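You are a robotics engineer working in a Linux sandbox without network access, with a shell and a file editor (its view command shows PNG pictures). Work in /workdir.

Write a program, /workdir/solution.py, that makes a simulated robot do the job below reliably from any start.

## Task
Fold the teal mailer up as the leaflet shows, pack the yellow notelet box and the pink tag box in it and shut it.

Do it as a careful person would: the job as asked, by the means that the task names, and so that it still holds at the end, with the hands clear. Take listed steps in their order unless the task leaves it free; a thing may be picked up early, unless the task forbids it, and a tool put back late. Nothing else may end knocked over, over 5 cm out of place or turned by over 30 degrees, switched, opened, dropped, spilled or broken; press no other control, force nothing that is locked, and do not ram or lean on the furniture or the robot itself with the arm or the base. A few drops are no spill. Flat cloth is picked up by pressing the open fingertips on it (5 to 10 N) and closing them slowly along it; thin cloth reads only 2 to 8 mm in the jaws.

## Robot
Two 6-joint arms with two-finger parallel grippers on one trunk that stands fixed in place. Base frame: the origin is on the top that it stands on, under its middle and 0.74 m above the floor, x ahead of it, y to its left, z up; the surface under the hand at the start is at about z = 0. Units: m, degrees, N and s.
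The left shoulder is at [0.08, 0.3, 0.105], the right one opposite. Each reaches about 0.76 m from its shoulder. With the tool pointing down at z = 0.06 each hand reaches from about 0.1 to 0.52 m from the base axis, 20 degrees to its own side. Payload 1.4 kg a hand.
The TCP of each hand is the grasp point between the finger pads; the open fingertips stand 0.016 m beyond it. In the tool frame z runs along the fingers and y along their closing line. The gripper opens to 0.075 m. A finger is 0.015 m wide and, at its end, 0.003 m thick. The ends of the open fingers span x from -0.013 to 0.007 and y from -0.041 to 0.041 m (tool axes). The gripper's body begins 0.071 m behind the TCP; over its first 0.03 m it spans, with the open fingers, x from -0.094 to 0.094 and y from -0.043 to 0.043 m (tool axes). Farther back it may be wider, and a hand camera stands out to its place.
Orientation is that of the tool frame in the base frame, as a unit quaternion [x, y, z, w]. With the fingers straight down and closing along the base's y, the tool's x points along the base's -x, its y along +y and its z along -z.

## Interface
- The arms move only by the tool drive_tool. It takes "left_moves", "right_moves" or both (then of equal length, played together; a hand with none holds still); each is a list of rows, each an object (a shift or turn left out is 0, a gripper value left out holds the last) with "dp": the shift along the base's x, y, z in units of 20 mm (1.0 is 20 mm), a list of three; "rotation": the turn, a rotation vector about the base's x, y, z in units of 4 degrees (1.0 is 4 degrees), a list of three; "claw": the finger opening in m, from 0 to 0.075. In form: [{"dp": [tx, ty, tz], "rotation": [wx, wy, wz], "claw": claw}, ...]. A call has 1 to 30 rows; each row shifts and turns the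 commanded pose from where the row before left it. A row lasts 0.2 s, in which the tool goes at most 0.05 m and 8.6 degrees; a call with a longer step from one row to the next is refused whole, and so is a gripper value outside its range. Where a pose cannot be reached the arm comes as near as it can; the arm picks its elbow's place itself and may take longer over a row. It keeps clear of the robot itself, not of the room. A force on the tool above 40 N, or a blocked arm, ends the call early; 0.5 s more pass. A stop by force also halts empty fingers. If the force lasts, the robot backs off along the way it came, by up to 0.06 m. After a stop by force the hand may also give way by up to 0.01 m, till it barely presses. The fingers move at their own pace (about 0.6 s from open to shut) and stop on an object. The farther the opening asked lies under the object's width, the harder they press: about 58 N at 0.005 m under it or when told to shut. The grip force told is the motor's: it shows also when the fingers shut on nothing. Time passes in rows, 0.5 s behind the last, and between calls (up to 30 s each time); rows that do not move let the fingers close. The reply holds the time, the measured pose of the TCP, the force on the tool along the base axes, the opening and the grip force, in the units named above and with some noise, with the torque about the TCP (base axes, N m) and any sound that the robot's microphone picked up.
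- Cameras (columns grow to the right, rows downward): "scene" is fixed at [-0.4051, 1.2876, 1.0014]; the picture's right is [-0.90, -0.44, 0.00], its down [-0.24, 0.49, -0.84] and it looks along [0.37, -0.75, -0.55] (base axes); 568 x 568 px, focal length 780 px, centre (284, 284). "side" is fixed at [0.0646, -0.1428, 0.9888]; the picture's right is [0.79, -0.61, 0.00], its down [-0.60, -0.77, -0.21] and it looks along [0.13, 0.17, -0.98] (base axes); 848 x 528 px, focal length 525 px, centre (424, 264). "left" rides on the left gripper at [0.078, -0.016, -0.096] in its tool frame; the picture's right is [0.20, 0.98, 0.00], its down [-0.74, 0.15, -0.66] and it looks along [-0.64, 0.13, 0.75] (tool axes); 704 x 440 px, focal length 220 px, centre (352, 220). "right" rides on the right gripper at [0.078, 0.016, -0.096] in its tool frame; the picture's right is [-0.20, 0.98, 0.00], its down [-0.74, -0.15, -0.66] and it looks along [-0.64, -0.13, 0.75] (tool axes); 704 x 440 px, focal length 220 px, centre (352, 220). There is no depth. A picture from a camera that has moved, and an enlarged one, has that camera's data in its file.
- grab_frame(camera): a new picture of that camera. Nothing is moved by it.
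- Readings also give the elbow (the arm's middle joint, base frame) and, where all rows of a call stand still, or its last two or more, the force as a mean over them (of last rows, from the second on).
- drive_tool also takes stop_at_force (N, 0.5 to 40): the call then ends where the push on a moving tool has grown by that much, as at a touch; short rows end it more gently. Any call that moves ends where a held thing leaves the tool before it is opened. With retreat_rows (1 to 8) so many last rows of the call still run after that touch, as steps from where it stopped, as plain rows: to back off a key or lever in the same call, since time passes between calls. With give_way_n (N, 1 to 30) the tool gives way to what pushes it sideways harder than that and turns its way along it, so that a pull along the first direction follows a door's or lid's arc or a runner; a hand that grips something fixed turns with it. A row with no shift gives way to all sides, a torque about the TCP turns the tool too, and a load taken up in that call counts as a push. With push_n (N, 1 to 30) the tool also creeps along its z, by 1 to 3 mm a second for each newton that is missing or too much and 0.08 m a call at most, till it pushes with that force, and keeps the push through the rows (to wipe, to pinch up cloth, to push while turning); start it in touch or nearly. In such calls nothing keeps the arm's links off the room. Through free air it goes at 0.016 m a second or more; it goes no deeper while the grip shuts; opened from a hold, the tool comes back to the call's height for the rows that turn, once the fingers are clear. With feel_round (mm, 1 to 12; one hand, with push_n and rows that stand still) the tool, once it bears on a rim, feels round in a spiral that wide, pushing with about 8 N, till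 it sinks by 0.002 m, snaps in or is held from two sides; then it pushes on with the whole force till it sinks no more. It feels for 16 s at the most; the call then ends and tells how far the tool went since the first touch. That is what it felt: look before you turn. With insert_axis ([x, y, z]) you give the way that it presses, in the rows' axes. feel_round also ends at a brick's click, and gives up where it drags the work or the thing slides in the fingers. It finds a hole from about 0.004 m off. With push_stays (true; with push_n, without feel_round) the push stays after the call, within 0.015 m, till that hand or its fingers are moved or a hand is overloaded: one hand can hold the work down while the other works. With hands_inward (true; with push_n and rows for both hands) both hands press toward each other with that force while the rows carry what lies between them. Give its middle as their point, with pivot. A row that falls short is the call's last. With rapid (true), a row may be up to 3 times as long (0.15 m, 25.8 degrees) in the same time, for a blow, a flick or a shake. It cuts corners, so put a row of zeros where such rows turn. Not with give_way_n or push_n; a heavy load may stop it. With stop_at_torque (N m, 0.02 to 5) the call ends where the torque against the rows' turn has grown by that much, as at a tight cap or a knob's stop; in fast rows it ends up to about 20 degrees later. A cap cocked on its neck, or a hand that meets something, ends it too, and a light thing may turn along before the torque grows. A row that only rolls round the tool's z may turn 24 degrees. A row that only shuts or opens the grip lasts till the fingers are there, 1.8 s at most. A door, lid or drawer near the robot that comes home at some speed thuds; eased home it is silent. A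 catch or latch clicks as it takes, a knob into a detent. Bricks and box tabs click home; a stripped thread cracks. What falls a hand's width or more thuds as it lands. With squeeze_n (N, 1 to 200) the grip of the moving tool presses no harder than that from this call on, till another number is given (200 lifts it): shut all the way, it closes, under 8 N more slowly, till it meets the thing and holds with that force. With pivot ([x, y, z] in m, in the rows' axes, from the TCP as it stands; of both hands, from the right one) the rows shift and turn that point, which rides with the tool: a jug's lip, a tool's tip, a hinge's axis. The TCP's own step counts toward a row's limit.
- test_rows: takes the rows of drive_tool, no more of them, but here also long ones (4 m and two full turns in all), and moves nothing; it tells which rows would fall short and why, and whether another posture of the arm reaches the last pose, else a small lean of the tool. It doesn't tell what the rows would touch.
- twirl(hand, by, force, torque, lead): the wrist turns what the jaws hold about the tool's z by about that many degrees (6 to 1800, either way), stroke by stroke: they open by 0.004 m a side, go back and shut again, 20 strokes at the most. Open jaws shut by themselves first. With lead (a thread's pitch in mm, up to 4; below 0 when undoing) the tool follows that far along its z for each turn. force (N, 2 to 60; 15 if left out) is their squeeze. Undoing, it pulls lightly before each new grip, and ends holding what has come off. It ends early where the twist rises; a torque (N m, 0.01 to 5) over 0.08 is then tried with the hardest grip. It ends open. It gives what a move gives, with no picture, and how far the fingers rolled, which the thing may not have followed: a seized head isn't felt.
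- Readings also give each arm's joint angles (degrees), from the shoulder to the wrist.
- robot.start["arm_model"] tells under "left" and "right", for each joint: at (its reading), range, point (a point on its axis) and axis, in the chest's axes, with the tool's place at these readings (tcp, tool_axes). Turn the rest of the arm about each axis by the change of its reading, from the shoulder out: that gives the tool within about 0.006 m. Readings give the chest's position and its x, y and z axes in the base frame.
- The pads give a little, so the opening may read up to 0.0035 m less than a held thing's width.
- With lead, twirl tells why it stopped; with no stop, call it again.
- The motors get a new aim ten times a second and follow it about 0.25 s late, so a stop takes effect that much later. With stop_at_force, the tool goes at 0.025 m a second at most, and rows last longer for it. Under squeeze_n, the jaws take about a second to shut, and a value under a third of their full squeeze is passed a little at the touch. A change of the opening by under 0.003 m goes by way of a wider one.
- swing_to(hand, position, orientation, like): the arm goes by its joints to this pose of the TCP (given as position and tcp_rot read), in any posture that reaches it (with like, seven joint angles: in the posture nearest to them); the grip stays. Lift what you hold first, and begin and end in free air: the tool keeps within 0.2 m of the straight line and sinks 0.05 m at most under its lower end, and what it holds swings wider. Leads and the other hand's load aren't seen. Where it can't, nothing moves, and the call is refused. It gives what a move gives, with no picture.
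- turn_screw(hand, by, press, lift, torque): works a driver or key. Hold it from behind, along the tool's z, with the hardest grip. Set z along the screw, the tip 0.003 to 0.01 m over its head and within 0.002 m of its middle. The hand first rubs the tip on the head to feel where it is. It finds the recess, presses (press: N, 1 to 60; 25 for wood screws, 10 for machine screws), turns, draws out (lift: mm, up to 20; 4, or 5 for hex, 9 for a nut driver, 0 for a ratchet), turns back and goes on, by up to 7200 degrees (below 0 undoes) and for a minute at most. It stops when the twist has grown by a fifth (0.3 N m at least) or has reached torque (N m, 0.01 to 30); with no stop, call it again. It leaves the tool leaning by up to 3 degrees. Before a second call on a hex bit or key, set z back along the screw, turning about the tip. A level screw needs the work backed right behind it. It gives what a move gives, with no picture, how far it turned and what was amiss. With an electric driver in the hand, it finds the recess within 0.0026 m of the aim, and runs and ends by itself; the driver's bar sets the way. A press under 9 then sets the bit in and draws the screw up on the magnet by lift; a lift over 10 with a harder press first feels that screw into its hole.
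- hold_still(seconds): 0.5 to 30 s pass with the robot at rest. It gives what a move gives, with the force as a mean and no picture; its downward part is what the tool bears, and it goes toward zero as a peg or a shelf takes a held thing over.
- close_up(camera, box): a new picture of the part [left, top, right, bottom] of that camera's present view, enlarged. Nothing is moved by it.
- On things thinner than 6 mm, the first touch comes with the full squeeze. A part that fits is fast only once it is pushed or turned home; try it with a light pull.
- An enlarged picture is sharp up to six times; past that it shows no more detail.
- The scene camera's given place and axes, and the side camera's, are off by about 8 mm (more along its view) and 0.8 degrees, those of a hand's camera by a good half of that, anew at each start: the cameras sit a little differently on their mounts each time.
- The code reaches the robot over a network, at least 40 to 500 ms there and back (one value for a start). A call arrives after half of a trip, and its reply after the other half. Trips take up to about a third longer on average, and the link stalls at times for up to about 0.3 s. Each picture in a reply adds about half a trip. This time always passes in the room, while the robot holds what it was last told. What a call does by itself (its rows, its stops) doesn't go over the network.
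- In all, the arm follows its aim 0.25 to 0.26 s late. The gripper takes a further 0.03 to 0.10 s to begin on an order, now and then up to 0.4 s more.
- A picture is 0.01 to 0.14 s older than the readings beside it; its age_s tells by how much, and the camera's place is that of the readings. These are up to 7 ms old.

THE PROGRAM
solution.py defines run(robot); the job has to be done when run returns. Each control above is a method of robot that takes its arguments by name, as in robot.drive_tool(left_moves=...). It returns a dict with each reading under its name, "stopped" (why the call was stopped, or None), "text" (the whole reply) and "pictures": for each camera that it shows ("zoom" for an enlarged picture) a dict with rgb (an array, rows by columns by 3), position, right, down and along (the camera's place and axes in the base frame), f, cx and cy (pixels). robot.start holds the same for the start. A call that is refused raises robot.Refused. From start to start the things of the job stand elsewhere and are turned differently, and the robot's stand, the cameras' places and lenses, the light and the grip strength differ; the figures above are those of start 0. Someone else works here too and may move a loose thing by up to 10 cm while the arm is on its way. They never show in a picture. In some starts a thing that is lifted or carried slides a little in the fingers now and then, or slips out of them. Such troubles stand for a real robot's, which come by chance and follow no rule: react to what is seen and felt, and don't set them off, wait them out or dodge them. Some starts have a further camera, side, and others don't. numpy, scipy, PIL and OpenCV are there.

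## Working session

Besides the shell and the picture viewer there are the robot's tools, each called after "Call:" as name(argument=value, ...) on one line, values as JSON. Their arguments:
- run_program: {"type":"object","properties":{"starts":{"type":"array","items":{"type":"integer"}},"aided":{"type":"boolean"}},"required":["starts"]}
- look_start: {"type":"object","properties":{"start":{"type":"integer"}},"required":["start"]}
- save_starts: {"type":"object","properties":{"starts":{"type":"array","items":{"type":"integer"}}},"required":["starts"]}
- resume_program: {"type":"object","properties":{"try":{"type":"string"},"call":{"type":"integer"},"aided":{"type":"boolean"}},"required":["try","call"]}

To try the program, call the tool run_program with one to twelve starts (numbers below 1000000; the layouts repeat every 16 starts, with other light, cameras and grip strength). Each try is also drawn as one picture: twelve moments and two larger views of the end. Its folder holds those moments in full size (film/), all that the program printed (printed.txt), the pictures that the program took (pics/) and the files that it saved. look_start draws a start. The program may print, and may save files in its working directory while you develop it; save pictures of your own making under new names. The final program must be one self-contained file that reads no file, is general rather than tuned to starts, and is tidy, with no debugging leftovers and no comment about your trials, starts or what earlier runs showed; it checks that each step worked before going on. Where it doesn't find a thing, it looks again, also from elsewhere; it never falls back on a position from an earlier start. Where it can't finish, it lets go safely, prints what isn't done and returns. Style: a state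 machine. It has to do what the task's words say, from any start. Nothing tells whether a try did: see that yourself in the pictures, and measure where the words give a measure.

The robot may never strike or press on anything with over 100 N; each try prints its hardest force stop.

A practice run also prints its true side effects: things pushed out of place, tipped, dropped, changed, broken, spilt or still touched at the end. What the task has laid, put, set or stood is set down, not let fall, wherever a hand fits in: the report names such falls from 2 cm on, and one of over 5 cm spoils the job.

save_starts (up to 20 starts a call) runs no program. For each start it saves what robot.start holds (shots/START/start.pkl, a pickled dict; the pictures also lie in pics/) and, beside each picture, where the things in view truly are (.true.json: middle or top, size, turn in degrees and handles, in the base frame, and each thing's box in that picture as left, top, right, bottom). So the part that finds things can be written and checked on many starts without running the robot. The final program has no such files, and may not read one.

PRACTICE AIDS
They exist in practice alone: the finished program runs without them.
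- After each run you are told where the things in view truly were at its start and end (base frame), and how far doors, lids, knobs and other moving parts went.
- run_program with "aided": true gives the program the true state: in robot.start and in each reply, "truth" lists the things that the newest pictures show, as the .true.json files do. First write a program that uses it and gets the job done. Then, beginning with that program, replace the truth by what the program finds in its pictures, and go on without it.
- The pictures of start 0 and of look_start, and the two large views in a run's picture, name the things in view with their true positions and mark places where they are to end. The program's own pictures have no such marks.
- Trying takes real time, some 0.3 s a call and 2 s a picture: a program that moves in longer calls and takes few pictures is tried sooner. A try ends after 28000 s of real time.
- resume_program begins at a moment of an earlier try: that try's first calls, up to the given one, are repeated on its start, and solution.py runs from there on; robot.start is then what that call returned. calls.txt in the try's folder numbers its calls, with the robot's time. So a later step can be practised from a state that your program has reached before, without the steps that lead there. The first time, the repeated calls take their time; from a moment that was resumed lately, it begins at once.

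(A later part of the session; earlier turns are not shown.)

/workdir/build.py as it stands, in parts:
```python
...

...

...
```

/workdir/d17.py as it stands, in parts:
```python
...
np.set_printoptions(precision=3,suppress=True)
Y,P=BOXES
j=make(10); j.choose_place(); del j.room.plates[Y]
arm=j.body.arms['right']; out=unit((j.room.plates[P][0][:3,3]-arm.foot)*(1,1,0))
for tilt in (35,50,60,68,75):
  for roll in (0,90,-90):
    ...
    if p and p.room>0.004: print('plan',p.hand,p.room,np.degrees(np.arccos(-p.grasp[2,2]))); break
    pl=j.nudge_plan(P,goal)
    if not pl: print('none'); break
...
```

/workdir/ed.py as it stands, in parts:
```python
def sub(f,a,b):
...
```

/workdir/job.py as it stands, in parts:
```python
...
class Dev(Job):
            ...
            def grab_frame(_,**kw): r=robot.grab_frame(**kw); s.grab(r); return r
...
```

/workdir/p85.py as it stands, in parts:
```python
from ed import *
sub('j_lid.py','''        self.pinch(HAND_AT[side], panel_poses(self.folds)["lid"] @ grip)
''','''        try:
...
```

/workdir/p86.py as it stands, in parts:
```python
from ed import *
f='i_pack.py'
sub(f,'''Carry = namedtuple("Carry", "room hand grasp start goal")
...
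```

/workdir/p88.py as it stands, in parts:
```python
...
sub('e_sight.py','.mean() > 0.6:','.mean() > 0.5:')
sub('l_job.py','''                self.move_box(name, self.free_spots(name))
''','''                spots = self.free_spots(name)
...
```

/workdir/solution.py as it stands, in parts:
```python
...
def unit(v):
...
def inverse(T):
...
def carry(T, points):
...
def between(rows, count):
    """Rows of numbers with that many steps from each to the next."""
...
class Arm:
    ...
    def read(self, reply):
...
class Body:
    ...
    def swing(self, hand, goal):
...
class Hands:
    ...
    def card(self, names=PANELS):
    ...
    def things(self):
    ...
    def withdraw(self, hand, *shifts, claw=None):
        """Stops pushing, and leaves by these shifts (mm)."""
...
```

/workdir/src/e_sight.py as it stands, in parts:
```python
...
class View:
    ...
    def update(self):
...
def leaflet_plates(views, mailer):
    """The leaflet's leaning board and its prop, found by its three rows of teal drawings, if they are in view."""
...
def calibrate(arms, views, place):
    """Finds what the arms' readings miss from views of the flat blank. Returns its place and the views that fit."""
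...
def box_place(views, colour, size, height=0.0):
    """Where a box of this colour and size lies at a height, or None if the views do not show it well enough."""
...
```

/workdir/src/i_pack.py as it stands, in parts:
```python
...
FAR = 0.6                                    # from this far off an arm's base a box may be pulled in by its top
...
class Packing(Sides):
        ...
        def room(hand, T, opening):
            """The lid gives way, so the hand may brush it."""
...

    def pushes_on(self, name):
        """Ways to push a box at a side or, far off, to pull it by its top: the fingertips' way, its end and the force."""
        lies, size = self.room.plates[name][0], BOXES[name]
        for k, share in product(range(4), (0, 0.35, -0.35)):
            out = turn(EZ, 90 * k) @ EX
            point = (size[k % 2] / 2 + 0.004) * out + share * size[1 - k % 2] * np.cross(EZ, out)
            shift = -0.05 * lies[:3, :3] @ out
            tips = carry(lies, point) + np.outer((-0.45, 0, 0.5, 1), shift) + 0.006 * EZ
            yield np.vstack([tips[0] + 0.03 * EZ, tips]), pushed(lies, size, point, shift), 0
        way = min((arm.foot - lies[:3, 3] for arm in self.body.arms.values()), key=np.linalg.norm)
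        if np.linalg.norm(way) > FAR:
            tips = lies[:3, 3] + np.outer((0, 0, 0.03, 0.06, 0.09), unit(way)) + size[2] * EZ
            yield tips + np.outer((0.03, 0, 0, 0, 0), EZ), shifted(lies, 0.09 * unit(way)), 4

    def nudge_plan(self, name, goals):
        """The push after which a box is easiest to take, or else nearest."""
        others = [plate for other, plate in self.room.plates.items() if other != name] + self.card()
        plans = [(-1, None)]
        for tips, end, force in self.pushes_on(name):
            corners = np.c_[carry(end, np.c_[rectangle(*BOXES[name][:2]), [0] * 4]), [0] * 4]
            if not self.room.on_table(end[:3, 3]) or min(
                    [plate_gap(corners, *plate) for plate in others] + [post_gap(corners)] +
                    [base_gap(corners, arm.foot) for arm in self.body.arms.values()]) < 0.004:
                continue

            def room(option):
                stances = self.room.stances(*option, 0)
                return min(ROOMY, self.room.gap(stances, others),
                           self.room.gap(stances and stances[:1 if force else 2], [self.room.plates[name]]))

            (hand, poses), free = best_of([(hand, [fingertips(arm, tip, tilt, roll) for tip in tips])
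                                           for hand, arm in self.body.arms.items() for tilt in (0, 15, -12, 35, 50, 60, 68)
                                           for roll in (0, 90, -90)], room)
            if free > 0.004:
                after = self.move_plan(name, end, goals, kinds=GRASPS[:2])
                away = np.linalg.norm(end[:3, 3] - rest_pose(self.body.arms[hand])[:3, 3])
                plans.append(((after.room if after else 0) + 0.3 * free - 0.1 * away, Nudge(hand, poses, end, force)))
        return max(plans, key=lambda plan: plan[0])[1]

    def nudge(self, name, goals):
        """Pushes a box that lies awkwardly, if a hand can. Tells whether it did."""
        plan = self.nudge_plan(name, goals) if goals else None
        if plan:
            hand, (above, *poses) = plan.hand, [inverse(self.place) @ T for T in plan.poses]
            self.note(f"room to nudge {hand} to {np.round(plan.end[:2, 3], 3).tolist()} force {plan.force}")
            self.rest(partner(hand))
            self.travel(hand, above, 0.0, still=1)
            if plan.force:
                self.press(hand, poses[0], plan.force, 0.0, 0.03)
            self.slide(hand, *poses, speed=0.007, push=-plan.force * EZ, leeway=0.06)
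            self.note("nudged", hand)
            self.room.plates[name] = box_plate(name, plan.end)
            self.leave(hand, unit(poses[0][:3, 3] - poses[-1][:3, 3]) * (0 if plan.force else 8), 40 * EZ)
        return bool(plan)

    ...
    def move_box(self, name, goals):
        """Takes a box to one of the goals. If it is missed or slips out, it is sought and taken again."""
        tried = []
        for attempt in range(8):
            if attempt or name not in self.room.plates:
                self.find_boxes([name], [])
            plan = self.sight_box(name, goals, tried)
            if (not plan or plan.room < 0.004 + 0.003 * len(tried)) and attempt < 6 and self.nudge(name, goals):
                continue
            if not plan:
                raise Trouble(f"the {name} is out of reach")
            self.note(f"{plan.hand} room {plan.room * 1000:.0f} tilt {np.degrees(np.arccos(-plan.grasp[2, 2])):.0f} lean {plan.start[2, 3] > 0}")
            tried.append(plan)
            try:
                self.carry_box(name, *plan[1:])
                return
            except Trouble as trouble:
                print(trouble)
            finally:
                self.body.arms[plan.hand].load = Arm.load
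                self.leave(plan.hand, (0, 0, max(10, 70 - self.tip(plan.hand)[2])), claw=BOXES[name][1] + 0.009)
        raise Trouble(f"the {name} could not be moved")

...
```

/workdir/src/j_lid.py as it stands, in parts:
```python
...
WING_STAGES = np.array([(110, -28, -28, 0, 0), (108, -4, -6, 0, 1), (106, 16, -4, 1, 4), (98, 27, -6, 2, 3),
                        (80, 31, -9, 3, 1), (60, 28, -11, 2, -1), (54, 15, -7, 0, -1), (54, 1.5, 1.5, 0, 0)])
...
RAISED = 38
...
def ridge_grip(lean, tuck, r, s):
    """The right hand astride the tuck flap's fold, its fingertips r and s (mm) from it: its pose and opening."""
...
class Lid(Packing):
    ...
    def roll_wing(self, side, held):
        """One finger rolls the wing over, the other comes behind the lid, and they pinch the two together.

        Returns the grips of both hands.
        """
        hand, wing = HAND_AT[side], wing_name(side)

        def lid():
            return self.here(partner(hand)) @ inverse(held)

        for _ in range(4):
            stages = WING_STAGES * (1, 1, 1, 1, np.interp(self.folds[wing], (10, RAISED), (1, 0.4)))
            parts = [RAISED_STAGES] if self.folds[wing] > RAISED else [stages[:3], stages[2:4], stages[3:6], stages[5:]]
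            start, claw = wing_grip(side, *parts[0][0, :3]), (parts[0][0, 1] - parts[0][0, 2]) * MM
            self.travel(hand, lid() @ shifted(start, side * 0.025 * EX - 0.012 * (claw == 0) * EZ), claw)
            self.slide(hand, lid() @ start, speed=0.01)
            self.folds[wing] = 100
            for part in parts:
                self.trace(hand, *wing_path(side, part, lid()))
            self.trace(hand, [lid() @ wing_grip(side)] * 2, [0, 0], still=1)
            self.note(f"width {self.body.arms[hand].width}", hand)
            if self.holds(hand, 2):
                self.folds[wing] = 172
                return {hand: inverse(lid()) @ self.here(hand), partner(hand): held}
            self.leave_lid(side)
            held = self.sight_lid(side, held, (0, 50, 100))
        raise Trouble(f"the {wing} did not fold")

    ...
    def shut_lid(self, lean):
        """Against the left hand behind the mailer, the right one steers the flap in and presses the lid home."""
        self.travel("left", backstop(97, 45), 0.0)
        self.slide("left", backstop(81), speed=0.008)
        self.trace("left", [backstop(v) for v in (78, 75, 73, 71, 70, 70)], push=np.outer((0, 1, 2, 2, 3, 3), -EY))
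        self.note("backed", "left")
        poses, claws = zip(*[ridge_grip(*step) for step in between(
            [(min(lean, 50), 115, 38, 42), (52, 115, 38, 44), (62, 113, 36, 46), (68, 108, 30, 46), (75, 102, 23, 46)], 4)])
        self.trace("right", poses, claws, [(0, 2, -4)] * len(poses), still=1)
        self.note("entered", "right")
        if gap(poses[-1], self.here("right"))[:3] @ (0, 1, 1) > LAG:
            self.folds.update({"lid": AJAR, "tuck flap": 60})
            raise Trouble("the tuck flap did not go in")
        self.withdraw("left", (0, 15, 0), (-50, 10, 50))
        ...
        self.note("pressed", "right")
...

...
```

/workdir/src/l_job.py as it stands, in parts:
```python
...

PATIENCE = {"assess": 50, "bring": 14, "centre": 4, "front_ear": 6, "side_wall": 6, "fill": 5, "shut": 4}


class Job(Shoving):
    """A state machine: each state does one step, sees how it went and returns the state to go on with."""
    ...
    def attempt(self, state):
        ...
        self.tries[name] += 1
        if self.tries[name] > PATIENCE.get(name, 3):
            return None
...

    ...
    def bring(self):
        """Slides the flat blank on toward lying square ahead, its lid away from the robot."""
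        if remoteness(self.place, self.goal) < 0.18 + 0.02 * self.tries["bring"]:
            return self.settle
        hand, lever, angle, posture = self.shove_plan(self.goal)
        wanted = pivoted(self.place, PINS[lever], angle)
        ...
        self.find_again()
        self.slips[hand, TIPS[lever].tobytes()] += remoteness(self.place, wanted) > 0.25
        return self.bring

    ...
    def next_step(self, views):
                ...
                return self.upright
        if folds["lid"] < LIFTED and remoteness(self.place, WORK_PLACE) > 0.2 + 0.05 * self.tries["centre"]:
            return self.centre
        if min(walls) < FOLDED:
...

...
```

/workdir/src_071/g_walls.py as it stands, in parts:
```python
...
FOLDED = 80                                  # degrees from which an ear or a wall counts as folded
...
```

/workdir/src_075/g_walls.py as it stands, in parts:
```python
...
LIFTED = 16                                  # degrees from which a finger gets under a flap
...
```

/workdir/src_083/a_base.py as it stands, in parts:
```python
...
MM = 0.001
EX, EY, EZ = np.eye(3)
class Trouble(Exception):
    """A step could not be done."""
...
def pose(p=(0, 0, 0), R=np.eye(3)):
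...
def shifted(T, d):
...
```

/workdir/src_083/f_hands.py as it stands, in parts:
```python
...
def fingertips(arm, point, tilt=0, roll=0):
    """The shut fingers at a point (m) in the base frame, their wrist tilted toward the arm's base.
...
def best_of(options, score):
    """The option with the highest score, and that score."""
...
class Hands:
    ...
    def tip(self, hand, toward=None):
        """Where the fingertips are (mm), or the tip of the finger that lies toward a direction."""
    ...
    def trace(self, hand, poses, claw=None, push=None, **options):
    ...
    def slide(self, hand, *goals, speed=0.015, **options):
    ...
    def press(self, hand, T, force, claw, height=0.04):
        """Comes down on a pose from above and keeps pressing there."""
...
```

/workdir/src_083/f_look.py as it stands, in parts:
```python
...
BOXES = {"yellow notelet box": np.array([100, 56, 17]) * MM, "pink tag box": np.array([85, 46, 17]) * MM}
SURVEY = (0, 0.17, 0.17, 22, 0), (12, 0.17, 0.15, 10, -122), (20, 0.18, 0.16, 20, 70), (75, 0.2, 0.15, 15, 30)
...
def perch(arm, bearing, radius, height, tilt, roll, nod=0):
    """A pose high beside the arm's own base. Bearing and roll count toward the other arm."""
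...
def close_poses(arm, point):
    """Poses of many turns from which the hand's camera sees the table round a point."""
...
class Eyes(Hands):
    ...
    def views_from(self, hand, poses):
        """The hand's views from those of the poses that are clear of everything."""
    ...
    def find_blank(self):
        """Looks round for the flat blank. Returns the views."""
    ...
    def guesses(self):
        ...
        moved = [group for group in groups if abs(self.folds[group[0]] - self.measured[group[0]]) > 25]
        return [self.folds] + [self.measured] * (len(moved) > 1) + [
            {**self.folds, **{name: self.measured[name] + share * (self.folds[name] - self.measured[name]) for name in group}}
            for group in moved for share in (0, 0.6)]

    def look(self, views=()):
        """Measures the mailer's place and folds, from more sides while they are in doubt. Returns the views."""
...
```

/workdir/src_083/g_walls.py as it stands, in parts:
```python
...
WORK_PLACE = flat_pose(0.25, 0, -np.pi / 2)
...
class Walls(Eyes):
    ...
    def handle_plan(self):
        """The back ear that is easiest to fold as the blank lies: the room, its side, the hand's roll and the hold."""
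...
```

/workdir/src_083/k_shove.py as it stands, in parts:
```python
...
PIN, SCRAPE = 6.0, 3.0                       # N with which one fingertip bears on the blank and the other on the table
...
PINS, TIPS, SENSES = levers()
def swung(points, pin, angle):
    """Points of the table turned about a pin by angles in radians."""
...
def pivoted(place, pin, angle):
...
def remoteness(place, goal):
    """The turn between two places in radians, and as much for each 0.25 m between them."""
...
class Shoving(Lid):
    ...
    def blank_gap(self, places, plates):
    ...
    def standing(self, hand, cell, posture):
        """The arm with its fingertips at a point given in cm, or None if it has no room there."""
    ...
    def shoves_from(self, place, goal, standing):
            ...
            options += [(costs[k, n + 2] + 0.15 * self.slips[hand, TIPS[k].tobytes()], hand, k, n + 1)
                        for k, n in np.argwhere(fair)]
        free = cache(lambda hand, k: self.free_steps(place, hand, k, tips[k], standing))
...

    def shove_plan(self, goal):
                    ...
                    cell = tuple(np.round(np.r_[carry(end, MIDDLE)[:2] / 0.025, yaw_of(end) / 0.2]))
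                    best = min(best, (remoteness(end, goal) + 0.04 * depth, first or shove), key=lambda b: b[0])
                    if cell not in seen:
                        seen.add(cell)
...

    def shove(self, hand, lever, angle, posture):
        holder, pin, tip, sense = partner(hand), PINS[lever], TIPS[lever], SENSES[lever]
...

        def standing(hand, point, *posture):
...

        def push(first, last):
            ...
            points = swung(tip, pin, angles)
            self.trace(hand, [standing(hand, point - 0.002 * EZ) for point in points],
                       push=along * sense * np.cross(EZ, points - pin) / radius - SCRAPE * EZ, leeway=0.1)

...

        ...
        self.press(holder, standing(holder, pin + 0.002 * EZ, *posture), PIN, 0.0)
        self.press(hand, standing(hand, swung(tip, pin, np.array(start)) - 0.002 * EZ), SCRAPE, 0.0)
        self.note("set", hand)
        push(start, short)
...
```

View /workdir/t7.png

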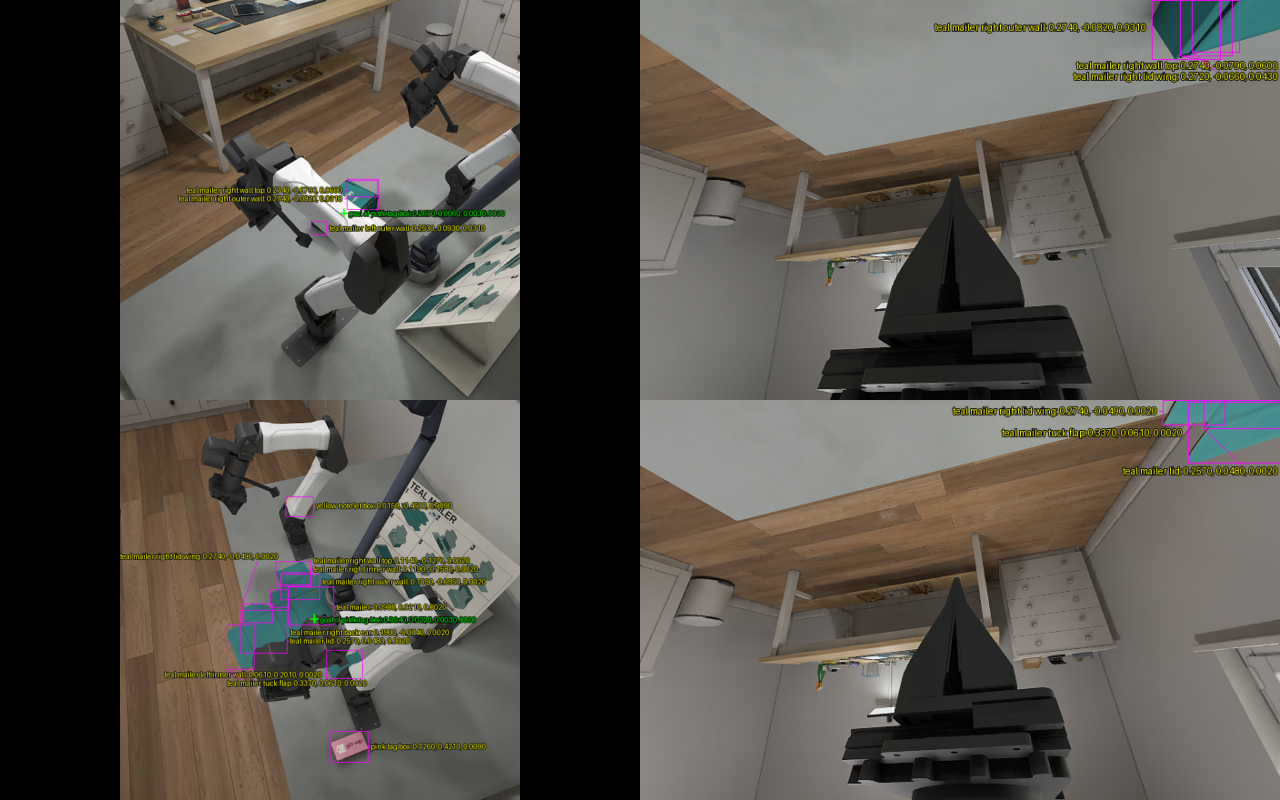

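```bash
cd /workdir && cp -r src src_084 && grep -h " set t" runs/084_*/log.txt runs/083_*/printed.txt | sed 's/.*,//' | sort -n | uniq -c | tr '\n' ';'; cat > p89.py <<'EOF'
from ed import *
f='k_shove.py'
sub(f,'''            self.trace(hand, [standing(hand, point - 0.002 * EZ) for point in points],''','''            self.trace(hand, [standing(hand, point + down) for point in points],''')
sub(f,'''        self.press(hand, standing(hand, swung(tip, pin, np.array(start)) - 0.002 * EZ), SCRAPE, 0.0)
''','''        point = swung(tip, pin, np.array(start))
        down = self.feel_table(hand, standing(hand, point))
''')
sub(f,'''    def shove(self, hand,''','''    def feel_table(self, hand, T):
        """Sets the fingertips on the table at a pose. Returns the shift from it that keeps them bearing there."""
        self.press(hand, shifted(T, -0.002 * EZ), SCRAPE, 0.0)
        if self.tip(hand)[2] > -5:
            return -0.002 * EZ
        self.slide(hand, shifted(T, -0.011 * EZ), speed=0.003, push=-SCRAPE * EZ, still=2)
        if self.tip(hand)[2] > -13:
            return (self.tip(hand)[2] - 2) * MM * EZ
        farthest = self.room.table[1]
        farthest[0] = np.clip((self.place @ T)[0, 3] - 0.01, farthest[0] - 0.03, farthest[0])
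        raise Trouble(f"the {hand} hand finds no table there")

    def shove(self, hand,''')
sub(f,'''                    best = min(best, (remoteness(end, goal) + 0.04 * depth, first or shove), key=lambda b: b[0])
''','''                    hand, lever = (first or shove)[:2]
                    left = remoteness(end, goal) + 0.04 * depth + 0.06 * self.slips[hand, TIPS[lever].tobytes()]
                    best = min(best, (left, first or shove), key=lambda b: b[0])
''')
sub(f,'''for k, n in np.argwhere(fair)]''','''for k, n in np.argwhere(fair) if self.slips[hand, TIPS[k].tobytes()] < 3]''')
f='l_job.py'
sub(f,'''        if remoteness(self.place, self.goal) < 0.18 + 0.02 * self.tries["bring"]:
            return self.settle
''','''        left, tries = remoteness(self.place, self.goal), self.tries["bring"]
        if left < 0.18 + 0.02 * tries or (tries > 9 and left < 0.6 and self.handle_plan()[0] > 0.008):
            return self.settle
''')
sub(f,'''remoteness(self.place, wanted) > 0.25''','''remoteness(self.place, wanted) > min(0.25, 0.9 * abs(angle) + 0.05)''')
sub(f,'''        if folds["lid"] < LIFTED and remoteness(self.place, WORK_PLACE) > 0.2 + 0.05 * self.tries["centre"]:
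''','''        leeway = (0.2 if max(walls) > FOLDED else 0.4) + 0.05 * self.tries["centre"]
        if folds["lid"] < LIFTED and remoteness(self.place, WORK_PLACE) > leeway:
''')
sub(f,'''"bring": 14,''','''"bring": 16,''')
sub(f,'''"fill": 5, "shut": 4}
''','''"fill": 5, "shut": 4}
LONGEST = 2700                               # s after which no further step is begun
''')
sub(f,'''PATIENCE.get(name, 3):''','''PATIENCE.get(name, 3) or self.body.reply["clock"] > LONGEST:''')
f='j_lid.py'
sub(f,'''        for _ in range(4):
            stages = WING_STAGES * (1, 1, 1, 1, np.interp(self.folds[wing], (10, RAISED), (1, 0.4)))
''','''        for vigour in (1, 1.4, 1.6, 1.2):
            stages = WING_STAGES * (1, 1, 1, 1, np.interp(self.folds[wing], (10, RAISED), (vigour, 0.4)))
''')
f='i_pack.py'
sub(f,'''    def pushes_on(self, name):''','''    def pushes_on(self, name, pull):''')
sub(f,'''        if np.linalg.norm(way) > FAR:''','''        if pull and np.linalg.norm(way) > FAR:''')
sub(f,'''    def nudge_plan(self, name, goals):''','''    def nudge_plan(self, name, goals, pull):''')
sub(f,'''self.pushes_on(name):''','''self.pushes_on(name, pull):''')
sub(f,'''            (hand, poses), free = best_of([(hand, [fingertips(arm, tip, tilt, roll) for tip in tips])
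                                           for hand, arm in self.body.arms.items() for tilt in (0, 15, -12, 35, 50, 60, 68)
''','''            tilts = (60, 68) if force else (0, 15, -12, 35, 50, 60)
            (hand, poses), free = best_of([(hand, [fingertips(arm, tip, tilt, roll) for tip in tips])
                                           for hand, arm in self.body.arms.items() for tilt in tilts
''')
sub(f,'''    def nudge(self, name, goals):''','''    def nudge(self, name, goals, pull):''')
sub(f,'''self.nudge_plan(name, goals) if goals''','''self.nudge_plan(name, goals, pull) if goals''')
sub(f,'''            if (not plan or plan.room < 0.004 + 0.003 * len(tried)) and attempt < 6 and self.nudge(name, goals):
''','''            awkward = not plan or plan.room < 0.004 + 0.003 * len(tried)
            if awkward and attempt < 6 and self.nudge(name, goals, pull=attempt in (0, 1, 4)):
''')
EOF
python p89.py; sed -i 's/j.nudge_plan(P,goal)/j.nudge_plan(P,goal,k in PULL)/; s/^Y,P=BOXES/Y,P=BOXES; PULL=eval(sys.argv[1])/; s/for tilt in (35,50,60,68,75)/for tilt in ()/' d17.py; export OMP_NUM_THREADS=1; (python d17.py "(0,1,4)" > o1.txt 2>&1 &  python d17.py "(0,)" > o2.txt 2>&1; wait); cat o1.txt o2.txt; python build.py tidy.py; awk 'length>120{print FILENAME":"FNR": "$0}' src/*.py | grep -v "self.note("; sed -n '/def handle_plan/,/def pinch/p' src/g_walls.py | tail -42; sed -n '/def raise_walls/,/def hold_floor/p' src/g_walls.py
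```

```text
      1 -9;      5 -8;      2 -7;      1 -5;      7 -4;      5 -3;     15 -2;     28 -1;     11 -0;     11 0;     12 1;      4 2;
right 4 [ 0.692 -0.13 ] -55.0 tool [ 0.836  0.225 -0.5  ] [ 0.259 -0.966 -0.   ]
right 4 [ 0.605 -0.154] -55.0 tool [ 0.836  0.225 -0.5  ] [ 0.259 -0.966 -0.   ]
plan right 0.016702580238402084 45.0000000000573

right 4 [ 0.692 -0.13 ] -55.0 tool [ 0.836  0.225 -0.5  ] [ 0.259 -0.966 -0.   ]
right 0 [ 0.704 -0.174] -75.04477583540125 tool [ 0.714  0.278 -0.643] [ 0.362 -0.932 -0.   ]
right 0 [ 0.7   -0.218] -95.08955167080248 tool [ 0.732  0.225 -0.643] [ 0.294 -0.956 -0.   ]
right 0 [ 0.688 -0.175] -75.04477583540124 tool [ 0.573  0.01  -0.819] [-0.018  1.    -0.   ]
right 0 [ 0.685 -0.22 ] -95.08955167080248 tool [ 0.547  0.171 -0.819] [ 0.299 -0.954 -0.   ]
right 0 [ 0.673 -0.176] -75.04477583540124 tool [ 0.574  0.009 -0.819] [-0.016  1.    -0.   ]
right 0 [ 0.669 -0.221] -95.08955167080248 tool [ 0.547  0.174 -0.819] [ 0.303 -0.953 -0.   ]
2502 lines; longest 126
src/d_room.py:19: SILL = 0.055, 0.2, (0.2, 0.24)                # how far one may stand out from a side wall, from which x on, and its heights
src/e_sight.py:262:     for up, width in ((8, 0), (35, 90), (70, 90), (98, 0), (125, 60), (160, 30), (186, 0), (215, 90), (240, 30), (270, 0)):
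src/f_look.py:158:             {**self.folds, **{name: self.measured[name] + share * (self.folds[name] - self.measured[name]) for name in group}}
src/g_walls.py:203:         sweep = flap.sweep([(-50, 0.9, 0, -10), (-20, 0.75, 0, 0), (10, 0.75, 1, 10), (40, 0.75, 1, 40), (70, 0.75, 1, 70),
src/i_pack.py:52:                     worth = (min(first, second) + 0.3 * (first + second) + 0.005 * (hand == rather) - 0.012 * abs(share) -
src/i_pack.py:60:         """Ways to push a box at a side or, far off, to pull it by its top: the fingertips' way, its end and the force."""
src/j_lid.py:195:             [(min(lean, 50), 115, 38, 42), (52, 115, 38, 44), (62, 113, 36, 46), (68, 108, 30, 46), (75, 102, 23, 46)], 4)])
src/k_shove.py:99:         reached = cache(lambda pin, angle: self.blank_gap([pivoted(place, np.array(pin), angle)], self.things()) > clear)
src/l_job.py:27:         """Runs a state, unless it has had all its tries. After trouble the hands let go and things are looked at anew."""
                     self.stances(hand, [self.ear_grip(side, 155, 0)], 0.05)]
            if None in parts:
                continue
            taken = sum(parts, [])
            holds = [at((-side * u, 82, 2), tool(-side, tilt, 0, twist)) for u in (70, 45) for tilt in (0, 15, 30)
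                     for twist in (90, -90, 0)]
            hold, room = best_of(holds, lambda T: min(ROOMY, self.room.gap(
                self.stances(partner(hand), [T], 0, -HOLD * EZ), self.things(), taken)))
            plans.append((min(room, self.room.gap(taken, self.things())), side, roll, hold))
        return max(plans, key=lambda plan: plan[0])

    def fold_handle(self):
        room, side, roll, hold = self.handle_plan()
        self.note(f"plan {side} {roll} room {room * 1000:.0f}")
        if room < 0:
            raise Trouble("the hands have no room at the back ears")
        hand = HAND_AT[side]
        flap = Flap(ear_name(side, 1), 80, 52)
        self.rest(hand)
        self.press(partner(hand), hold, HOLD, 0.0)
        sweep = flap.plough(roll)
        if self.folds[flap.name] > LIFTED:
            self.travel(hand, sweep[0][0], 0.0)
        else:
            self.lift_edge(hand, flap, roll, 70)
            self.slide(hand, sweep[0][0], claw=0.0, still=2)
        self.folds[flap.name] = 95
        self.fold_over(hand, flap, sweep, 1)
        self.leave(hand, (side * 8, 0, 35))
        self.leave(partner(hand))

    def ear_grip(self, side, way, wall, ear=90):
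        """The pinch on a back ear, at these angles of the wall and the ear."""
        name = ear_name(side, 1)
        G = grip_on(side * (100 if way > 145 else 115), 86, 90 - side * (way - 90), -side)
        return panel_poses({name: ear, "back wall": wall})[name] @ G

    def holds(self, hand, layers):
        """Whether the jaws have that many layers of card between them."""
        return -2.3 < self.body.arms[hand].width / MM - layers * CARD < 3

    def pinch(self, hand, T, opening=0.05, layers=1, ways=None):
    def raise_walls(self, hand, side):
        """By the back ear, raises the back wall and tips the floor up against the held front wall."""
        def grip(wall, floor=0):
            return about("front wall", -floor) @ self.ear_grip(side, 155, wall - floor)

        self.pinch(hand, grip(self.folds["back wall"]))
        self.trace(hand, [grip(a) for a in np.linspace(self.folds["back wall"], 40, 11)], push=-3 * EZ)
        self.note("raised", hand)
        self.drag(hand, grip(40), WORK_PLACE)
        self.note("dragged", hand)
        other = partner(hand)
        self.trace(hand, [grip(a) for a in (37, 34, 31, 30)], push=-4 * EZ)
        self.folds["back wall"] = 30
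        flap = Flap(ear_name(-side, 1), 84, 52, self.folds)
        if self.folds[flap.name] < FOLDED:
            sweep = flap.plough(90, 15, 11)
            self.travel(other, sweep[0][0], 0.0)
            self.folds[flap.name] = 95
            self.fold_over(other, flap, sweep, 1)
            self.withdraw(other, (-side * 15, -20, 35))
        self.note("second ear", hand)
        self.trace(hand, [grip(a) for a in (33, 36, 40)], push=-3 * EZ)
        if self.folds["front wall"] >= LIFTED:
            self.folds["back wall"] = self.measured["back wall"]
            return
        self.press(other, at((-side * 100, -92, 2), tool(-side, 15, 20, -35)), HOLD, 0.0)
        self.trace(hand, [grip(max(40, a + 15), a) for a in np.arange(0, 76, 2.5)], push=-2 * EZ)
        self.note("tipped", hand)
        self.wait(12)
        self.trace(hand, [grip(a + 15 + (72 - a) * 0.8, a) for a in np.arange(72, 38, -3)])
        self.folds.update({"floor": 39, "front wall": 39, "back wall": 41})
        self.leave(other, (0, -12, 35))
        self.trace(hand, [grip(80, a) for a in np.arange(36, -1, -3)], push=-4 * EZ)
        self.note("down", hand)
        self.wait(10)
        self.trace(hand, [grip(a) for a in range(80, 43, -4)], push=-2 * EZ)
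        self.folds.update({"floor": 0, "front wall": 27, "back wall": 42})

    def hold_floor(self, side, u=38, v=0):
```

```bash
cd /workdir && cat > p90.py <<'EOF'
from ed import *
sub('d_room.py','''SILL = 0.055, 0.2, (0.2, 0.24)                # how far one may stand out from a side wall, from which x on, and its heights''','''SILL = 0.055, 0.2, (0.2, 0.24)               # how far one may stand out from a side wall, from which x on, how high''')
sub('e_sight.py','''(186, 0), (215, 90), (240, 30), (270, 0)):''','''(186, 0),
                      (215, 90), (240, 30), (270, 0)):''')
sub('f_look.py','''        return [self.folds] + [self.measured] * (len(moved) > 1) + [
            {**self.folds, **{name: self.measured[name] + share * (self.folds[name] - self.measured[name]) for name in group}}
''','''        return [self.folds] + [self.measured] * (len(moved) > 1) + [
            {**self.folds, **{name: (1 - share) * self.measured[name] + share * self.folds[name] for name in group}}
''')
sub('g_walls.py','''(40, 0.75, 1, 40), (70, 0.75, 1, 70),
                            (100,''','''(40, 0.75, 1, 40),
                            (70, 0.75, 1, 70), (100,''')
sub('i_pack.py','''0.005 * (hand == rather) - 0.012 * abs(share) -
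                             0.008 * sum(hand == other.hand and np.allclose(G, other.grasp) for other in tried))''','''0.005 * (hand == rather) -
                             0.012 * abs(share) - 0.008 * repeats)''')
sub('i_pack.py','''                    worth = (min(first, second)''','''                    repeats = sum(hand == other.hand and np.allclose(G, other.grasp) for other in tried)
                    worth = (min(first, second)''')
sub('i_pack.py','''"""Ways to push a box at a side or, far off, to pull it by its top: the fingertips' way, its end and the force."""''','''"""Ways to push a box at a side or to pull it by its top: the fingertips' way, the box's end and the force."""''')
sub('j_lid.py','''        poses, claws = zip(*[ridge_grip(*step) for step in between(
            [(min(lean, 50), 115, 38, 42), (52, 115, 38, 44), (62, 113, 36, 46), (68, 108, 30, 46), (75, 102, 23, 46)], 4)])
''','''        steps = between([(min(lean, 50), 115, 38, 42), (52, 115, 38, 44), (62, 113, 36, 46), (68, 108, 30, 46),
                         (75, 102, 23, 46)], 4)
        poses, claws = zip(*[ridge_grip(*step) for step in steps])
''')
sub('k_shove.py','''        reached = cache(lambda pin, angle: self.blank_gap([pivoted(place, np.array(pin), angle)], self.things()) > clear)''','''        reached = cache(lambda pin, a: self.blank_gap([pivoted(place, np.array(pin), a)], self.things()) > clear)''')
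sub('l_job.py','''"""Runs a state, unless it has had all its tries. After trouble the hands let go and things are looked at anew."""''','''"""Runs a state, unless it has had all its tries. After trouble the hands let go and take a new look."""''')
EOF
python p90.py; python build.py tidy.py; cp solution.py sol_084.py; sed -n '/^def run/q;p' tidy.py > solution.py; cat >> solution.py <<'EOF'
def run(robot):
    j = Job(robot)
    for hand, arm in j.body.arms.items():
        j.body.swing(hand, perch(arm, *SURVEY[0]))
    views = j.find_blank()
    j.room.plates.update(leaflet_plates(views, j.card()))
    views += j.views_from("right", close_poses(j.body.arms["right"], carry(j.place, (0, 0.03, 0))))
    j.calibrate(views, j.place)
    P = "pink tag box"
    arm = j.body.arms["right"]
    def true():
        for c in ("scene", "side"):
            if c in robot.start["pictures"]:
                t = robot.grab_frame(camera=c).get("truth", [])
                t = t["things"] if isinstance(t, dict) else t
                for x in t:
                    if x["name"] == P:
                        return np.array(x["centre"]) * (1, 1, 0), x["yaw"]
    shift = box_place(views, "pink", BOXES[P])[:3, 3] - true()[0]
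    print("seen - true", shift.round(3))
    for tilt, roll, force, d in [(60, 90, 4, .04), (60, 90, 4, .03), (50, 0, 4, .025), (50, 90, 4, -.025), (50, 90, 4, .025), (60, 90, 4, .025), (35, 90, 4, .025)]:
        c, yaw = true()
        way = unit(arm.foot - c)
        T = [inverse(j.place) @ fingertips(arm, c + shift + 0.017 * EZ + s * way, tilt, roll) for s in (0, d)]
        try:
            j.press("right", T[0], force, 0.0, 0.03)
            a = j.tip("right")
            j.slide("right", T[1], speed=0.007, push=-force * EZ, leeway=0.06, still=1)
            b = j.tip("right")
            j.withdraw("right", 40 * EZ)
            print(tilt, roll, d, "r", round(np.linalg.norm(arm.foot - c), 3), "off", (a - j.tip("right") * 0 - carry(inverse(j.place), c + shift) / MM).round(), "tip moved", (b - a).round(), "box moved", round((true()[0] - c) @ way * 1000))
        except Trouble as t:
            print(tilt, roll, t)
EOF
python lint.py solution.py | grep -v "unused local"
```

```text
2505 lines; longest 120
```

Call:
run_program(starts=[106,122], aided=true)

```text
start 106: the program ran to its end; ended at 152 s after 69 calls; force stops 0; side effects: none; picture: runs/085_start106/film.png
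truly, at the start (base frame, m): teal mailer middle [0.437, -0.261, 0.002], turned 4.0 degrees; yellow notelet box middle [0.225, -0.18, 0.009], turned -131.0 degrees; teal mailer inside top [0.437, -0.257, 0.003], turned 4.0 degrees; pink tag box middle [0.779, -0.107, 0.009], turned -55.0 degrees; teal mailer front wall middle [0.442, -0.346, 0.002], turned to 0.0 degrees (shut 90.0, open 0.0); teal mailer left outer wall middle [0.32, -0.268, 0.002], turned to -0.0 degrees (shut 90.0, open 0.0); teal mailer left front ear middle [0.332, -0.352, 0.002], turned to -0.0 degrees (shut 90.0, open 0.0); mailer leaflet middle [0.5, 0.182, 0.133], turned 8.0 degrees; teal mailer left wall top middle [0.287, -0.27, 0.002], turned to 0.0 degrees (shut 90.0, open 0.0); teal mailer back wall middle [0.431, -0.175, 0.002], turned to -0.0 degrees (shut 90.0, open 0.0); teal mailer left back ear middle [0.322, -0.183, 0.002], turned to 0.0 degrees (shut 90.0, open 0.0); teal mailer left inner wall middle [0.256, -0.272, 0.002], turned to 0.0 degrees (shut 90.0, open 0.0); teal mailer right front ear middle [0.552, -0.338, 0.002], turned to -0.0 degrees (shut 90.0, open 0.0); teal mailer right outer wall middle [0.554, -0.253, 0.002], turned to -0.0 degrees (shut 90.0, open 0.0); teal mailer right back ear middle [0.541, -0.17, 0.002], turned to 0.0 degrees (shut 90.0, open 0.0); teal mailer right wall top middle [0.586, -0.251, 0.002], turned to 0.0 degrees (shut 90.0, open 0.0)
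truly, at the end (base frame, m): teal mailer middle [0.437, -0.261, 0.002], turned 4.0 degrees; yellow notelet box middle [0.225, -0.18, 0.009], turned -131.0 degrees; teal mailer inside top [0.437, -0.257, 0.003], turned 4.0 degrees; pink tag box middle [0.715, -0.119, 0.009], turned -55.0 degrees; teal mailer right inner wall middle [0.618, -0.249, 0.002], turned to 0.0 degrees (shut 90.0, open 0.0); teal mailer right back ear middle [0.541, -0.17, 0.002], turned to 0.0 degrees (shut 90.0, open 0.0); teal mailer right wall top middle [0.586, -0.251, 0.002], turned to 0.0 degrees (shut 90.0, open 0.0); teal mailer right lid wing middle [0.524, -0.084, 0.002], turned to 0.0 degrees (shut 90.0, open 0.0); teal mailer right outer wall middle [0.554, -0.253, 0.002], turned to -0.0 degrees (shut 90.0, open 0.0); teal mailer right front ear middle [0.552, -0.338, 0.002], turned to -0.0 degrees (shut 90.0, open 0.0); mailer leaflet middle [0.507, 0.244, 0.133], turned -7.0 degrees; teal mailer back wall middle [0.431, -0.175, 0.002], turned to -0.0 degrees (shut 90.0, open 0.0); teal mailer lid middle [0.426, -0.092, 0.002], turned to -0.0 degrees (shut 90.0, open 0.0); teal mailer tuck flap middle [0.421, -0.012, 0.002], turned to -0.0 degrees (shut 90.0, open 0.0); teal mailer front wall middle [0.442, -0.346, 0.002], turned to 0.0 degrees (shut 90.0, open 0.0); teal mailer left lid wing middle [0.328, -0.097, 0.002], turned to 0.0 degrees (shut 90.0, open 0.0)
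truly, parts that move: teal mailer front wall turns from 90 (shut) to 0 (open) degrees: 0 at the start, 0 to 0 on the way, 0 at the end; teal mailer left outer wall turns from 90 (shut) to 0 (open) degrees: -0 at the start, -0 to -0 on the way, -0 at the end; teal mailer left front ear turns from 90 (shut) to 0 (open) degrees: -0 at the start, -0 to -0 on the way, -0 at the end; teal mailer left wall top turns from 90 (shut) to 0 (open) degrees: 0 at the start, 0 to 0 on the way, 0 at the end; teal mailer back wall turns from 90 (shut) to 0 (open) degrees: -0 at the start, -0 to -0 on the way, -0 at the end; teal mailer left back ear turns from 90 (shut) to 0 (open) degrees: 0 at the start, 0 to 0 on the way, 0 at the end; teal mailer left inner wall turns from 90 (shut) to 0 (open) degrees: 0 at the start, 0 to 0 on the way, 0 at the end; teal mailer right front ear turns from 90 (shut) to 0 (open) degrees: -0 at the start, -0 to -0 on the way, -0 at the end
seen - true [-0.006 -0.004  0.   ]
60 90 0.04 r 0.745 off [-1. -6. 18.] tip moved [-35.  -1.  -0.] box moved 31
60 90 0.03 r 0.713 off [-2.  1. 18.] tip moved [-24.  -4.  -1.] box moved 18
50 0 the right hand cannot reach
50 90 -0.025 r 0.696 off [-1.  1. 19.] tip moved [23.  6. -2.] box moved 0
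50 90 0.025 r 0.696 off [-2.  1. 18.] tip moved [-18.  -6.  -1.] box moved 1
60 90 0.025 r 0.694 off [-1.  0. 18.] tip moved [-20.  -4.  -1.] box moved 15
35 90 the right hand cannot reach

start 122: the program ran to its end; ended at 140 s after 76 calls; force stops 0; side effects: none; picture: runs/085_start122/film.png
truly, at the start (base frame, m): teal mailer middle [0.437, -0.261, 0.002], turned 4.0 degrees; yellow notelet box middle [0.225, -0.18, 0.009], turned -131.0 degrees; teal mailer inside top [0.437, -0.257, 0.003], turned 4.0 degrees; pink tag box middle [0.779, -0.107, 0.009], turned -55.0 degrees; teal mailer front wall middle [0.442, -0.346, 0.002], turned to 0.0 degrees (shut 90.0, open 0.0); teal mailer left outer wall middle [0.32, -0.268, 0.002], turned to -0.0 degrees (shut 90.0, open 0.0); teal mailer left front ear middle [0.332, -0.352, 0.002], turned to -0.0 degrees (shut 90.0, open 0.0); mailer leaflet middle [0.503, 0.178, 0.133], turned 8.0 degrees; teal mailer left wall top middle [0.287, -0.27, 0.002], turned to 0.0 degrees (shut 90.0, open 0.0); teal mailer back wall middle [0.431, -0.175, 0.002], turned to -0.0 degrees (shut 90.0, open 0.0); teal mailer left back ear middle [0.322, -0.183, 0.002], turned to 0.0 degrees (shut 90.0, open 0.0); teal mailer left inner wall middle [0.256, -0.272, 0.002], turned to 0.0 degrees (shut 90.0, open 0.0); teal mailer right front ear middle [0.552, -0.338, 0.002], turned to -0.0 degrees (shut 90.0, open 0.0); teal mailer right outer wall middle [0.554, -0.253, 0.002], turned to -0.0 degrees (shut 90.0, open 0.0); teal mailer right back ear middle [0.541, -0.17, 0.002], turned to 0.0 degrees (shut 90.0, open 0.0); teal mailer right wall top middle [0.586, -0.251, 0.002], turned to 0.0 degrees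 (shut 90.0, open 0.0)
truly, at the end (base frame, m): teal mailer middle [0.437, -0.261, 0.002], turned 4.0 degrees; yellow notelet box middle [0.225, -0.18, 0.009], turned -131.0 degrees; teal mailer inside top [0.437, -0.257, 0.003], turned 4.0 degrees; pink tag box middle [0.703, -0.121, 0.009], turned -56.0 degrees; teal mailer right inner wall middle [0.618, -0.249, 0.002], turned to 0.0 degrees (shut 90.0, open 0.0); teal mailer right back ear middle [0.541, -0.17, 0.002], turned to 0.0 degrees (shut 90.0, open 0.0); teal mailer right wall top middle [0.586, -0.251, 0.002], turned to 0.0 degrees (shut 90.0, open 0.0); teal mailer right lid wing middle [0.524, -0.084, 0.002], turned to 0.0 degrees (shut 90.0, open 0.0); teal mailer right outer wall middle [0.554, -0.253, 0.002], turned to -0.0 degrees (shut 90.0, open 0.0); teal mailer right front ear middle [0.552, -0.338, 0.002], turned to -0.0 degrees (shut 90.0, open 0.0); second type tray middle [0.75, -0.145, -0.202], turned 0.0 degrees; teal mailer back wall middle [0.431, -0.175, 0.002], turned to -0.0 degrees (shut 90.0, open 0.0); teal mailer lid middle [0.426, -0.092, 0.002], turned to -0.0 degrees (shut 90.0, open 0.0); mailer leaflet middle [0.512, 0.237, 0.133], turned -7.0 degrees; teal mailer tuck flap middle [0.421, -0.012, 0.002], turned to -0.0 degrees (shut 90.0, open 0.0); teal mailer front wall middle [0.442, -0.346, 0.002], turned to 0.0 degrees (shut 90.0, open 0.0)
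truly, parts that move: teal mailer front wall turns from 90 (shut) to 0 (open) degrees: 0 at the start, 0 to 0 on the way, 0 at the end; teal mailer left outer wall turns from 90 (shut) to 0 (open) degrees: -0 at the start, -0 to -0 on the way, -0 at the end; teal mailer left front ear turns from 90 (shut) to 0 (open) degrees: -0 at the start, -0 to -0 on the way, -0 at the end; teal mailer left wall top turns from 90 (shut) to 0 (open) degrees: 0 at the start, 0 to 0 on the way, 0 at the end; teal mailer back wall turns from 90 (shut) to 0 (open) degrees: -0 at the start, -0 to -0 on the way, -0 at the end; teal mailer left back ear turns from 90 (shut) to 0 (open) degrees: 0 at the start, 0 to 0 on the way, 0 at the end; teal mailer left inner wall turns from 90 (shut) to 0 (open) degrees: 0 at the start, 0 to 0 on the way, 0 at the end; teal mailer right front ear turns from 90 (shut) to 0 (open) degrees: -0 at the start, -0 to -0 on the way, -0 at the end
seen - true [-0.002 -0.003  0.   ]
60 90 0.04 r 0.744 off [ 0. -3. 20.] tip moved [-35.  -2.  -1.] box moved 33
60 90 0.03 r 0.712 off [ 2. -2. 20.] tip moved [-28.  -3.  -3.] box moved 25
50 0 0.025 r 0.686 off [ 7.  5. 19.] tip moved [-25.  -9.  -1.] box moved 0
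50 90 -0.025 r 0.686 off [ 0.  2. 19.] tip moved [23.  2. -0.] box moved 0
50 90 0.025 r 0.686 off [ 1. -0. 19.] tip moved [-20.  -3.  -1.] box moved 0
60 90 0.025 r 0.686 off [-0.  2. 19.] tip moved [-20.  -4.  -0.] box moved 19
35 90 the right hand cannot reach
```

```bash
cd /workdir && python build.py && python lint.py solution.py | grep -v "unused local"; wc -l solution.py; grep -n "self.note\|# dev\|truth\|pickle\|open(" solution.py | head -20; python -c "import ast;ast.parse(open('solution.py').read());print('ok')"; ls src
```

```text
2505 lines; longest 120
2503 solution.py
ok
a_base.py
b_arm.py
c_mailer.py
d_room.py
e_sight.py
f_hands.py
f_look.py
g_walls.py
h_sides.py
i_pack.py
j_lid.py
k_shove.py
l_job.py
```

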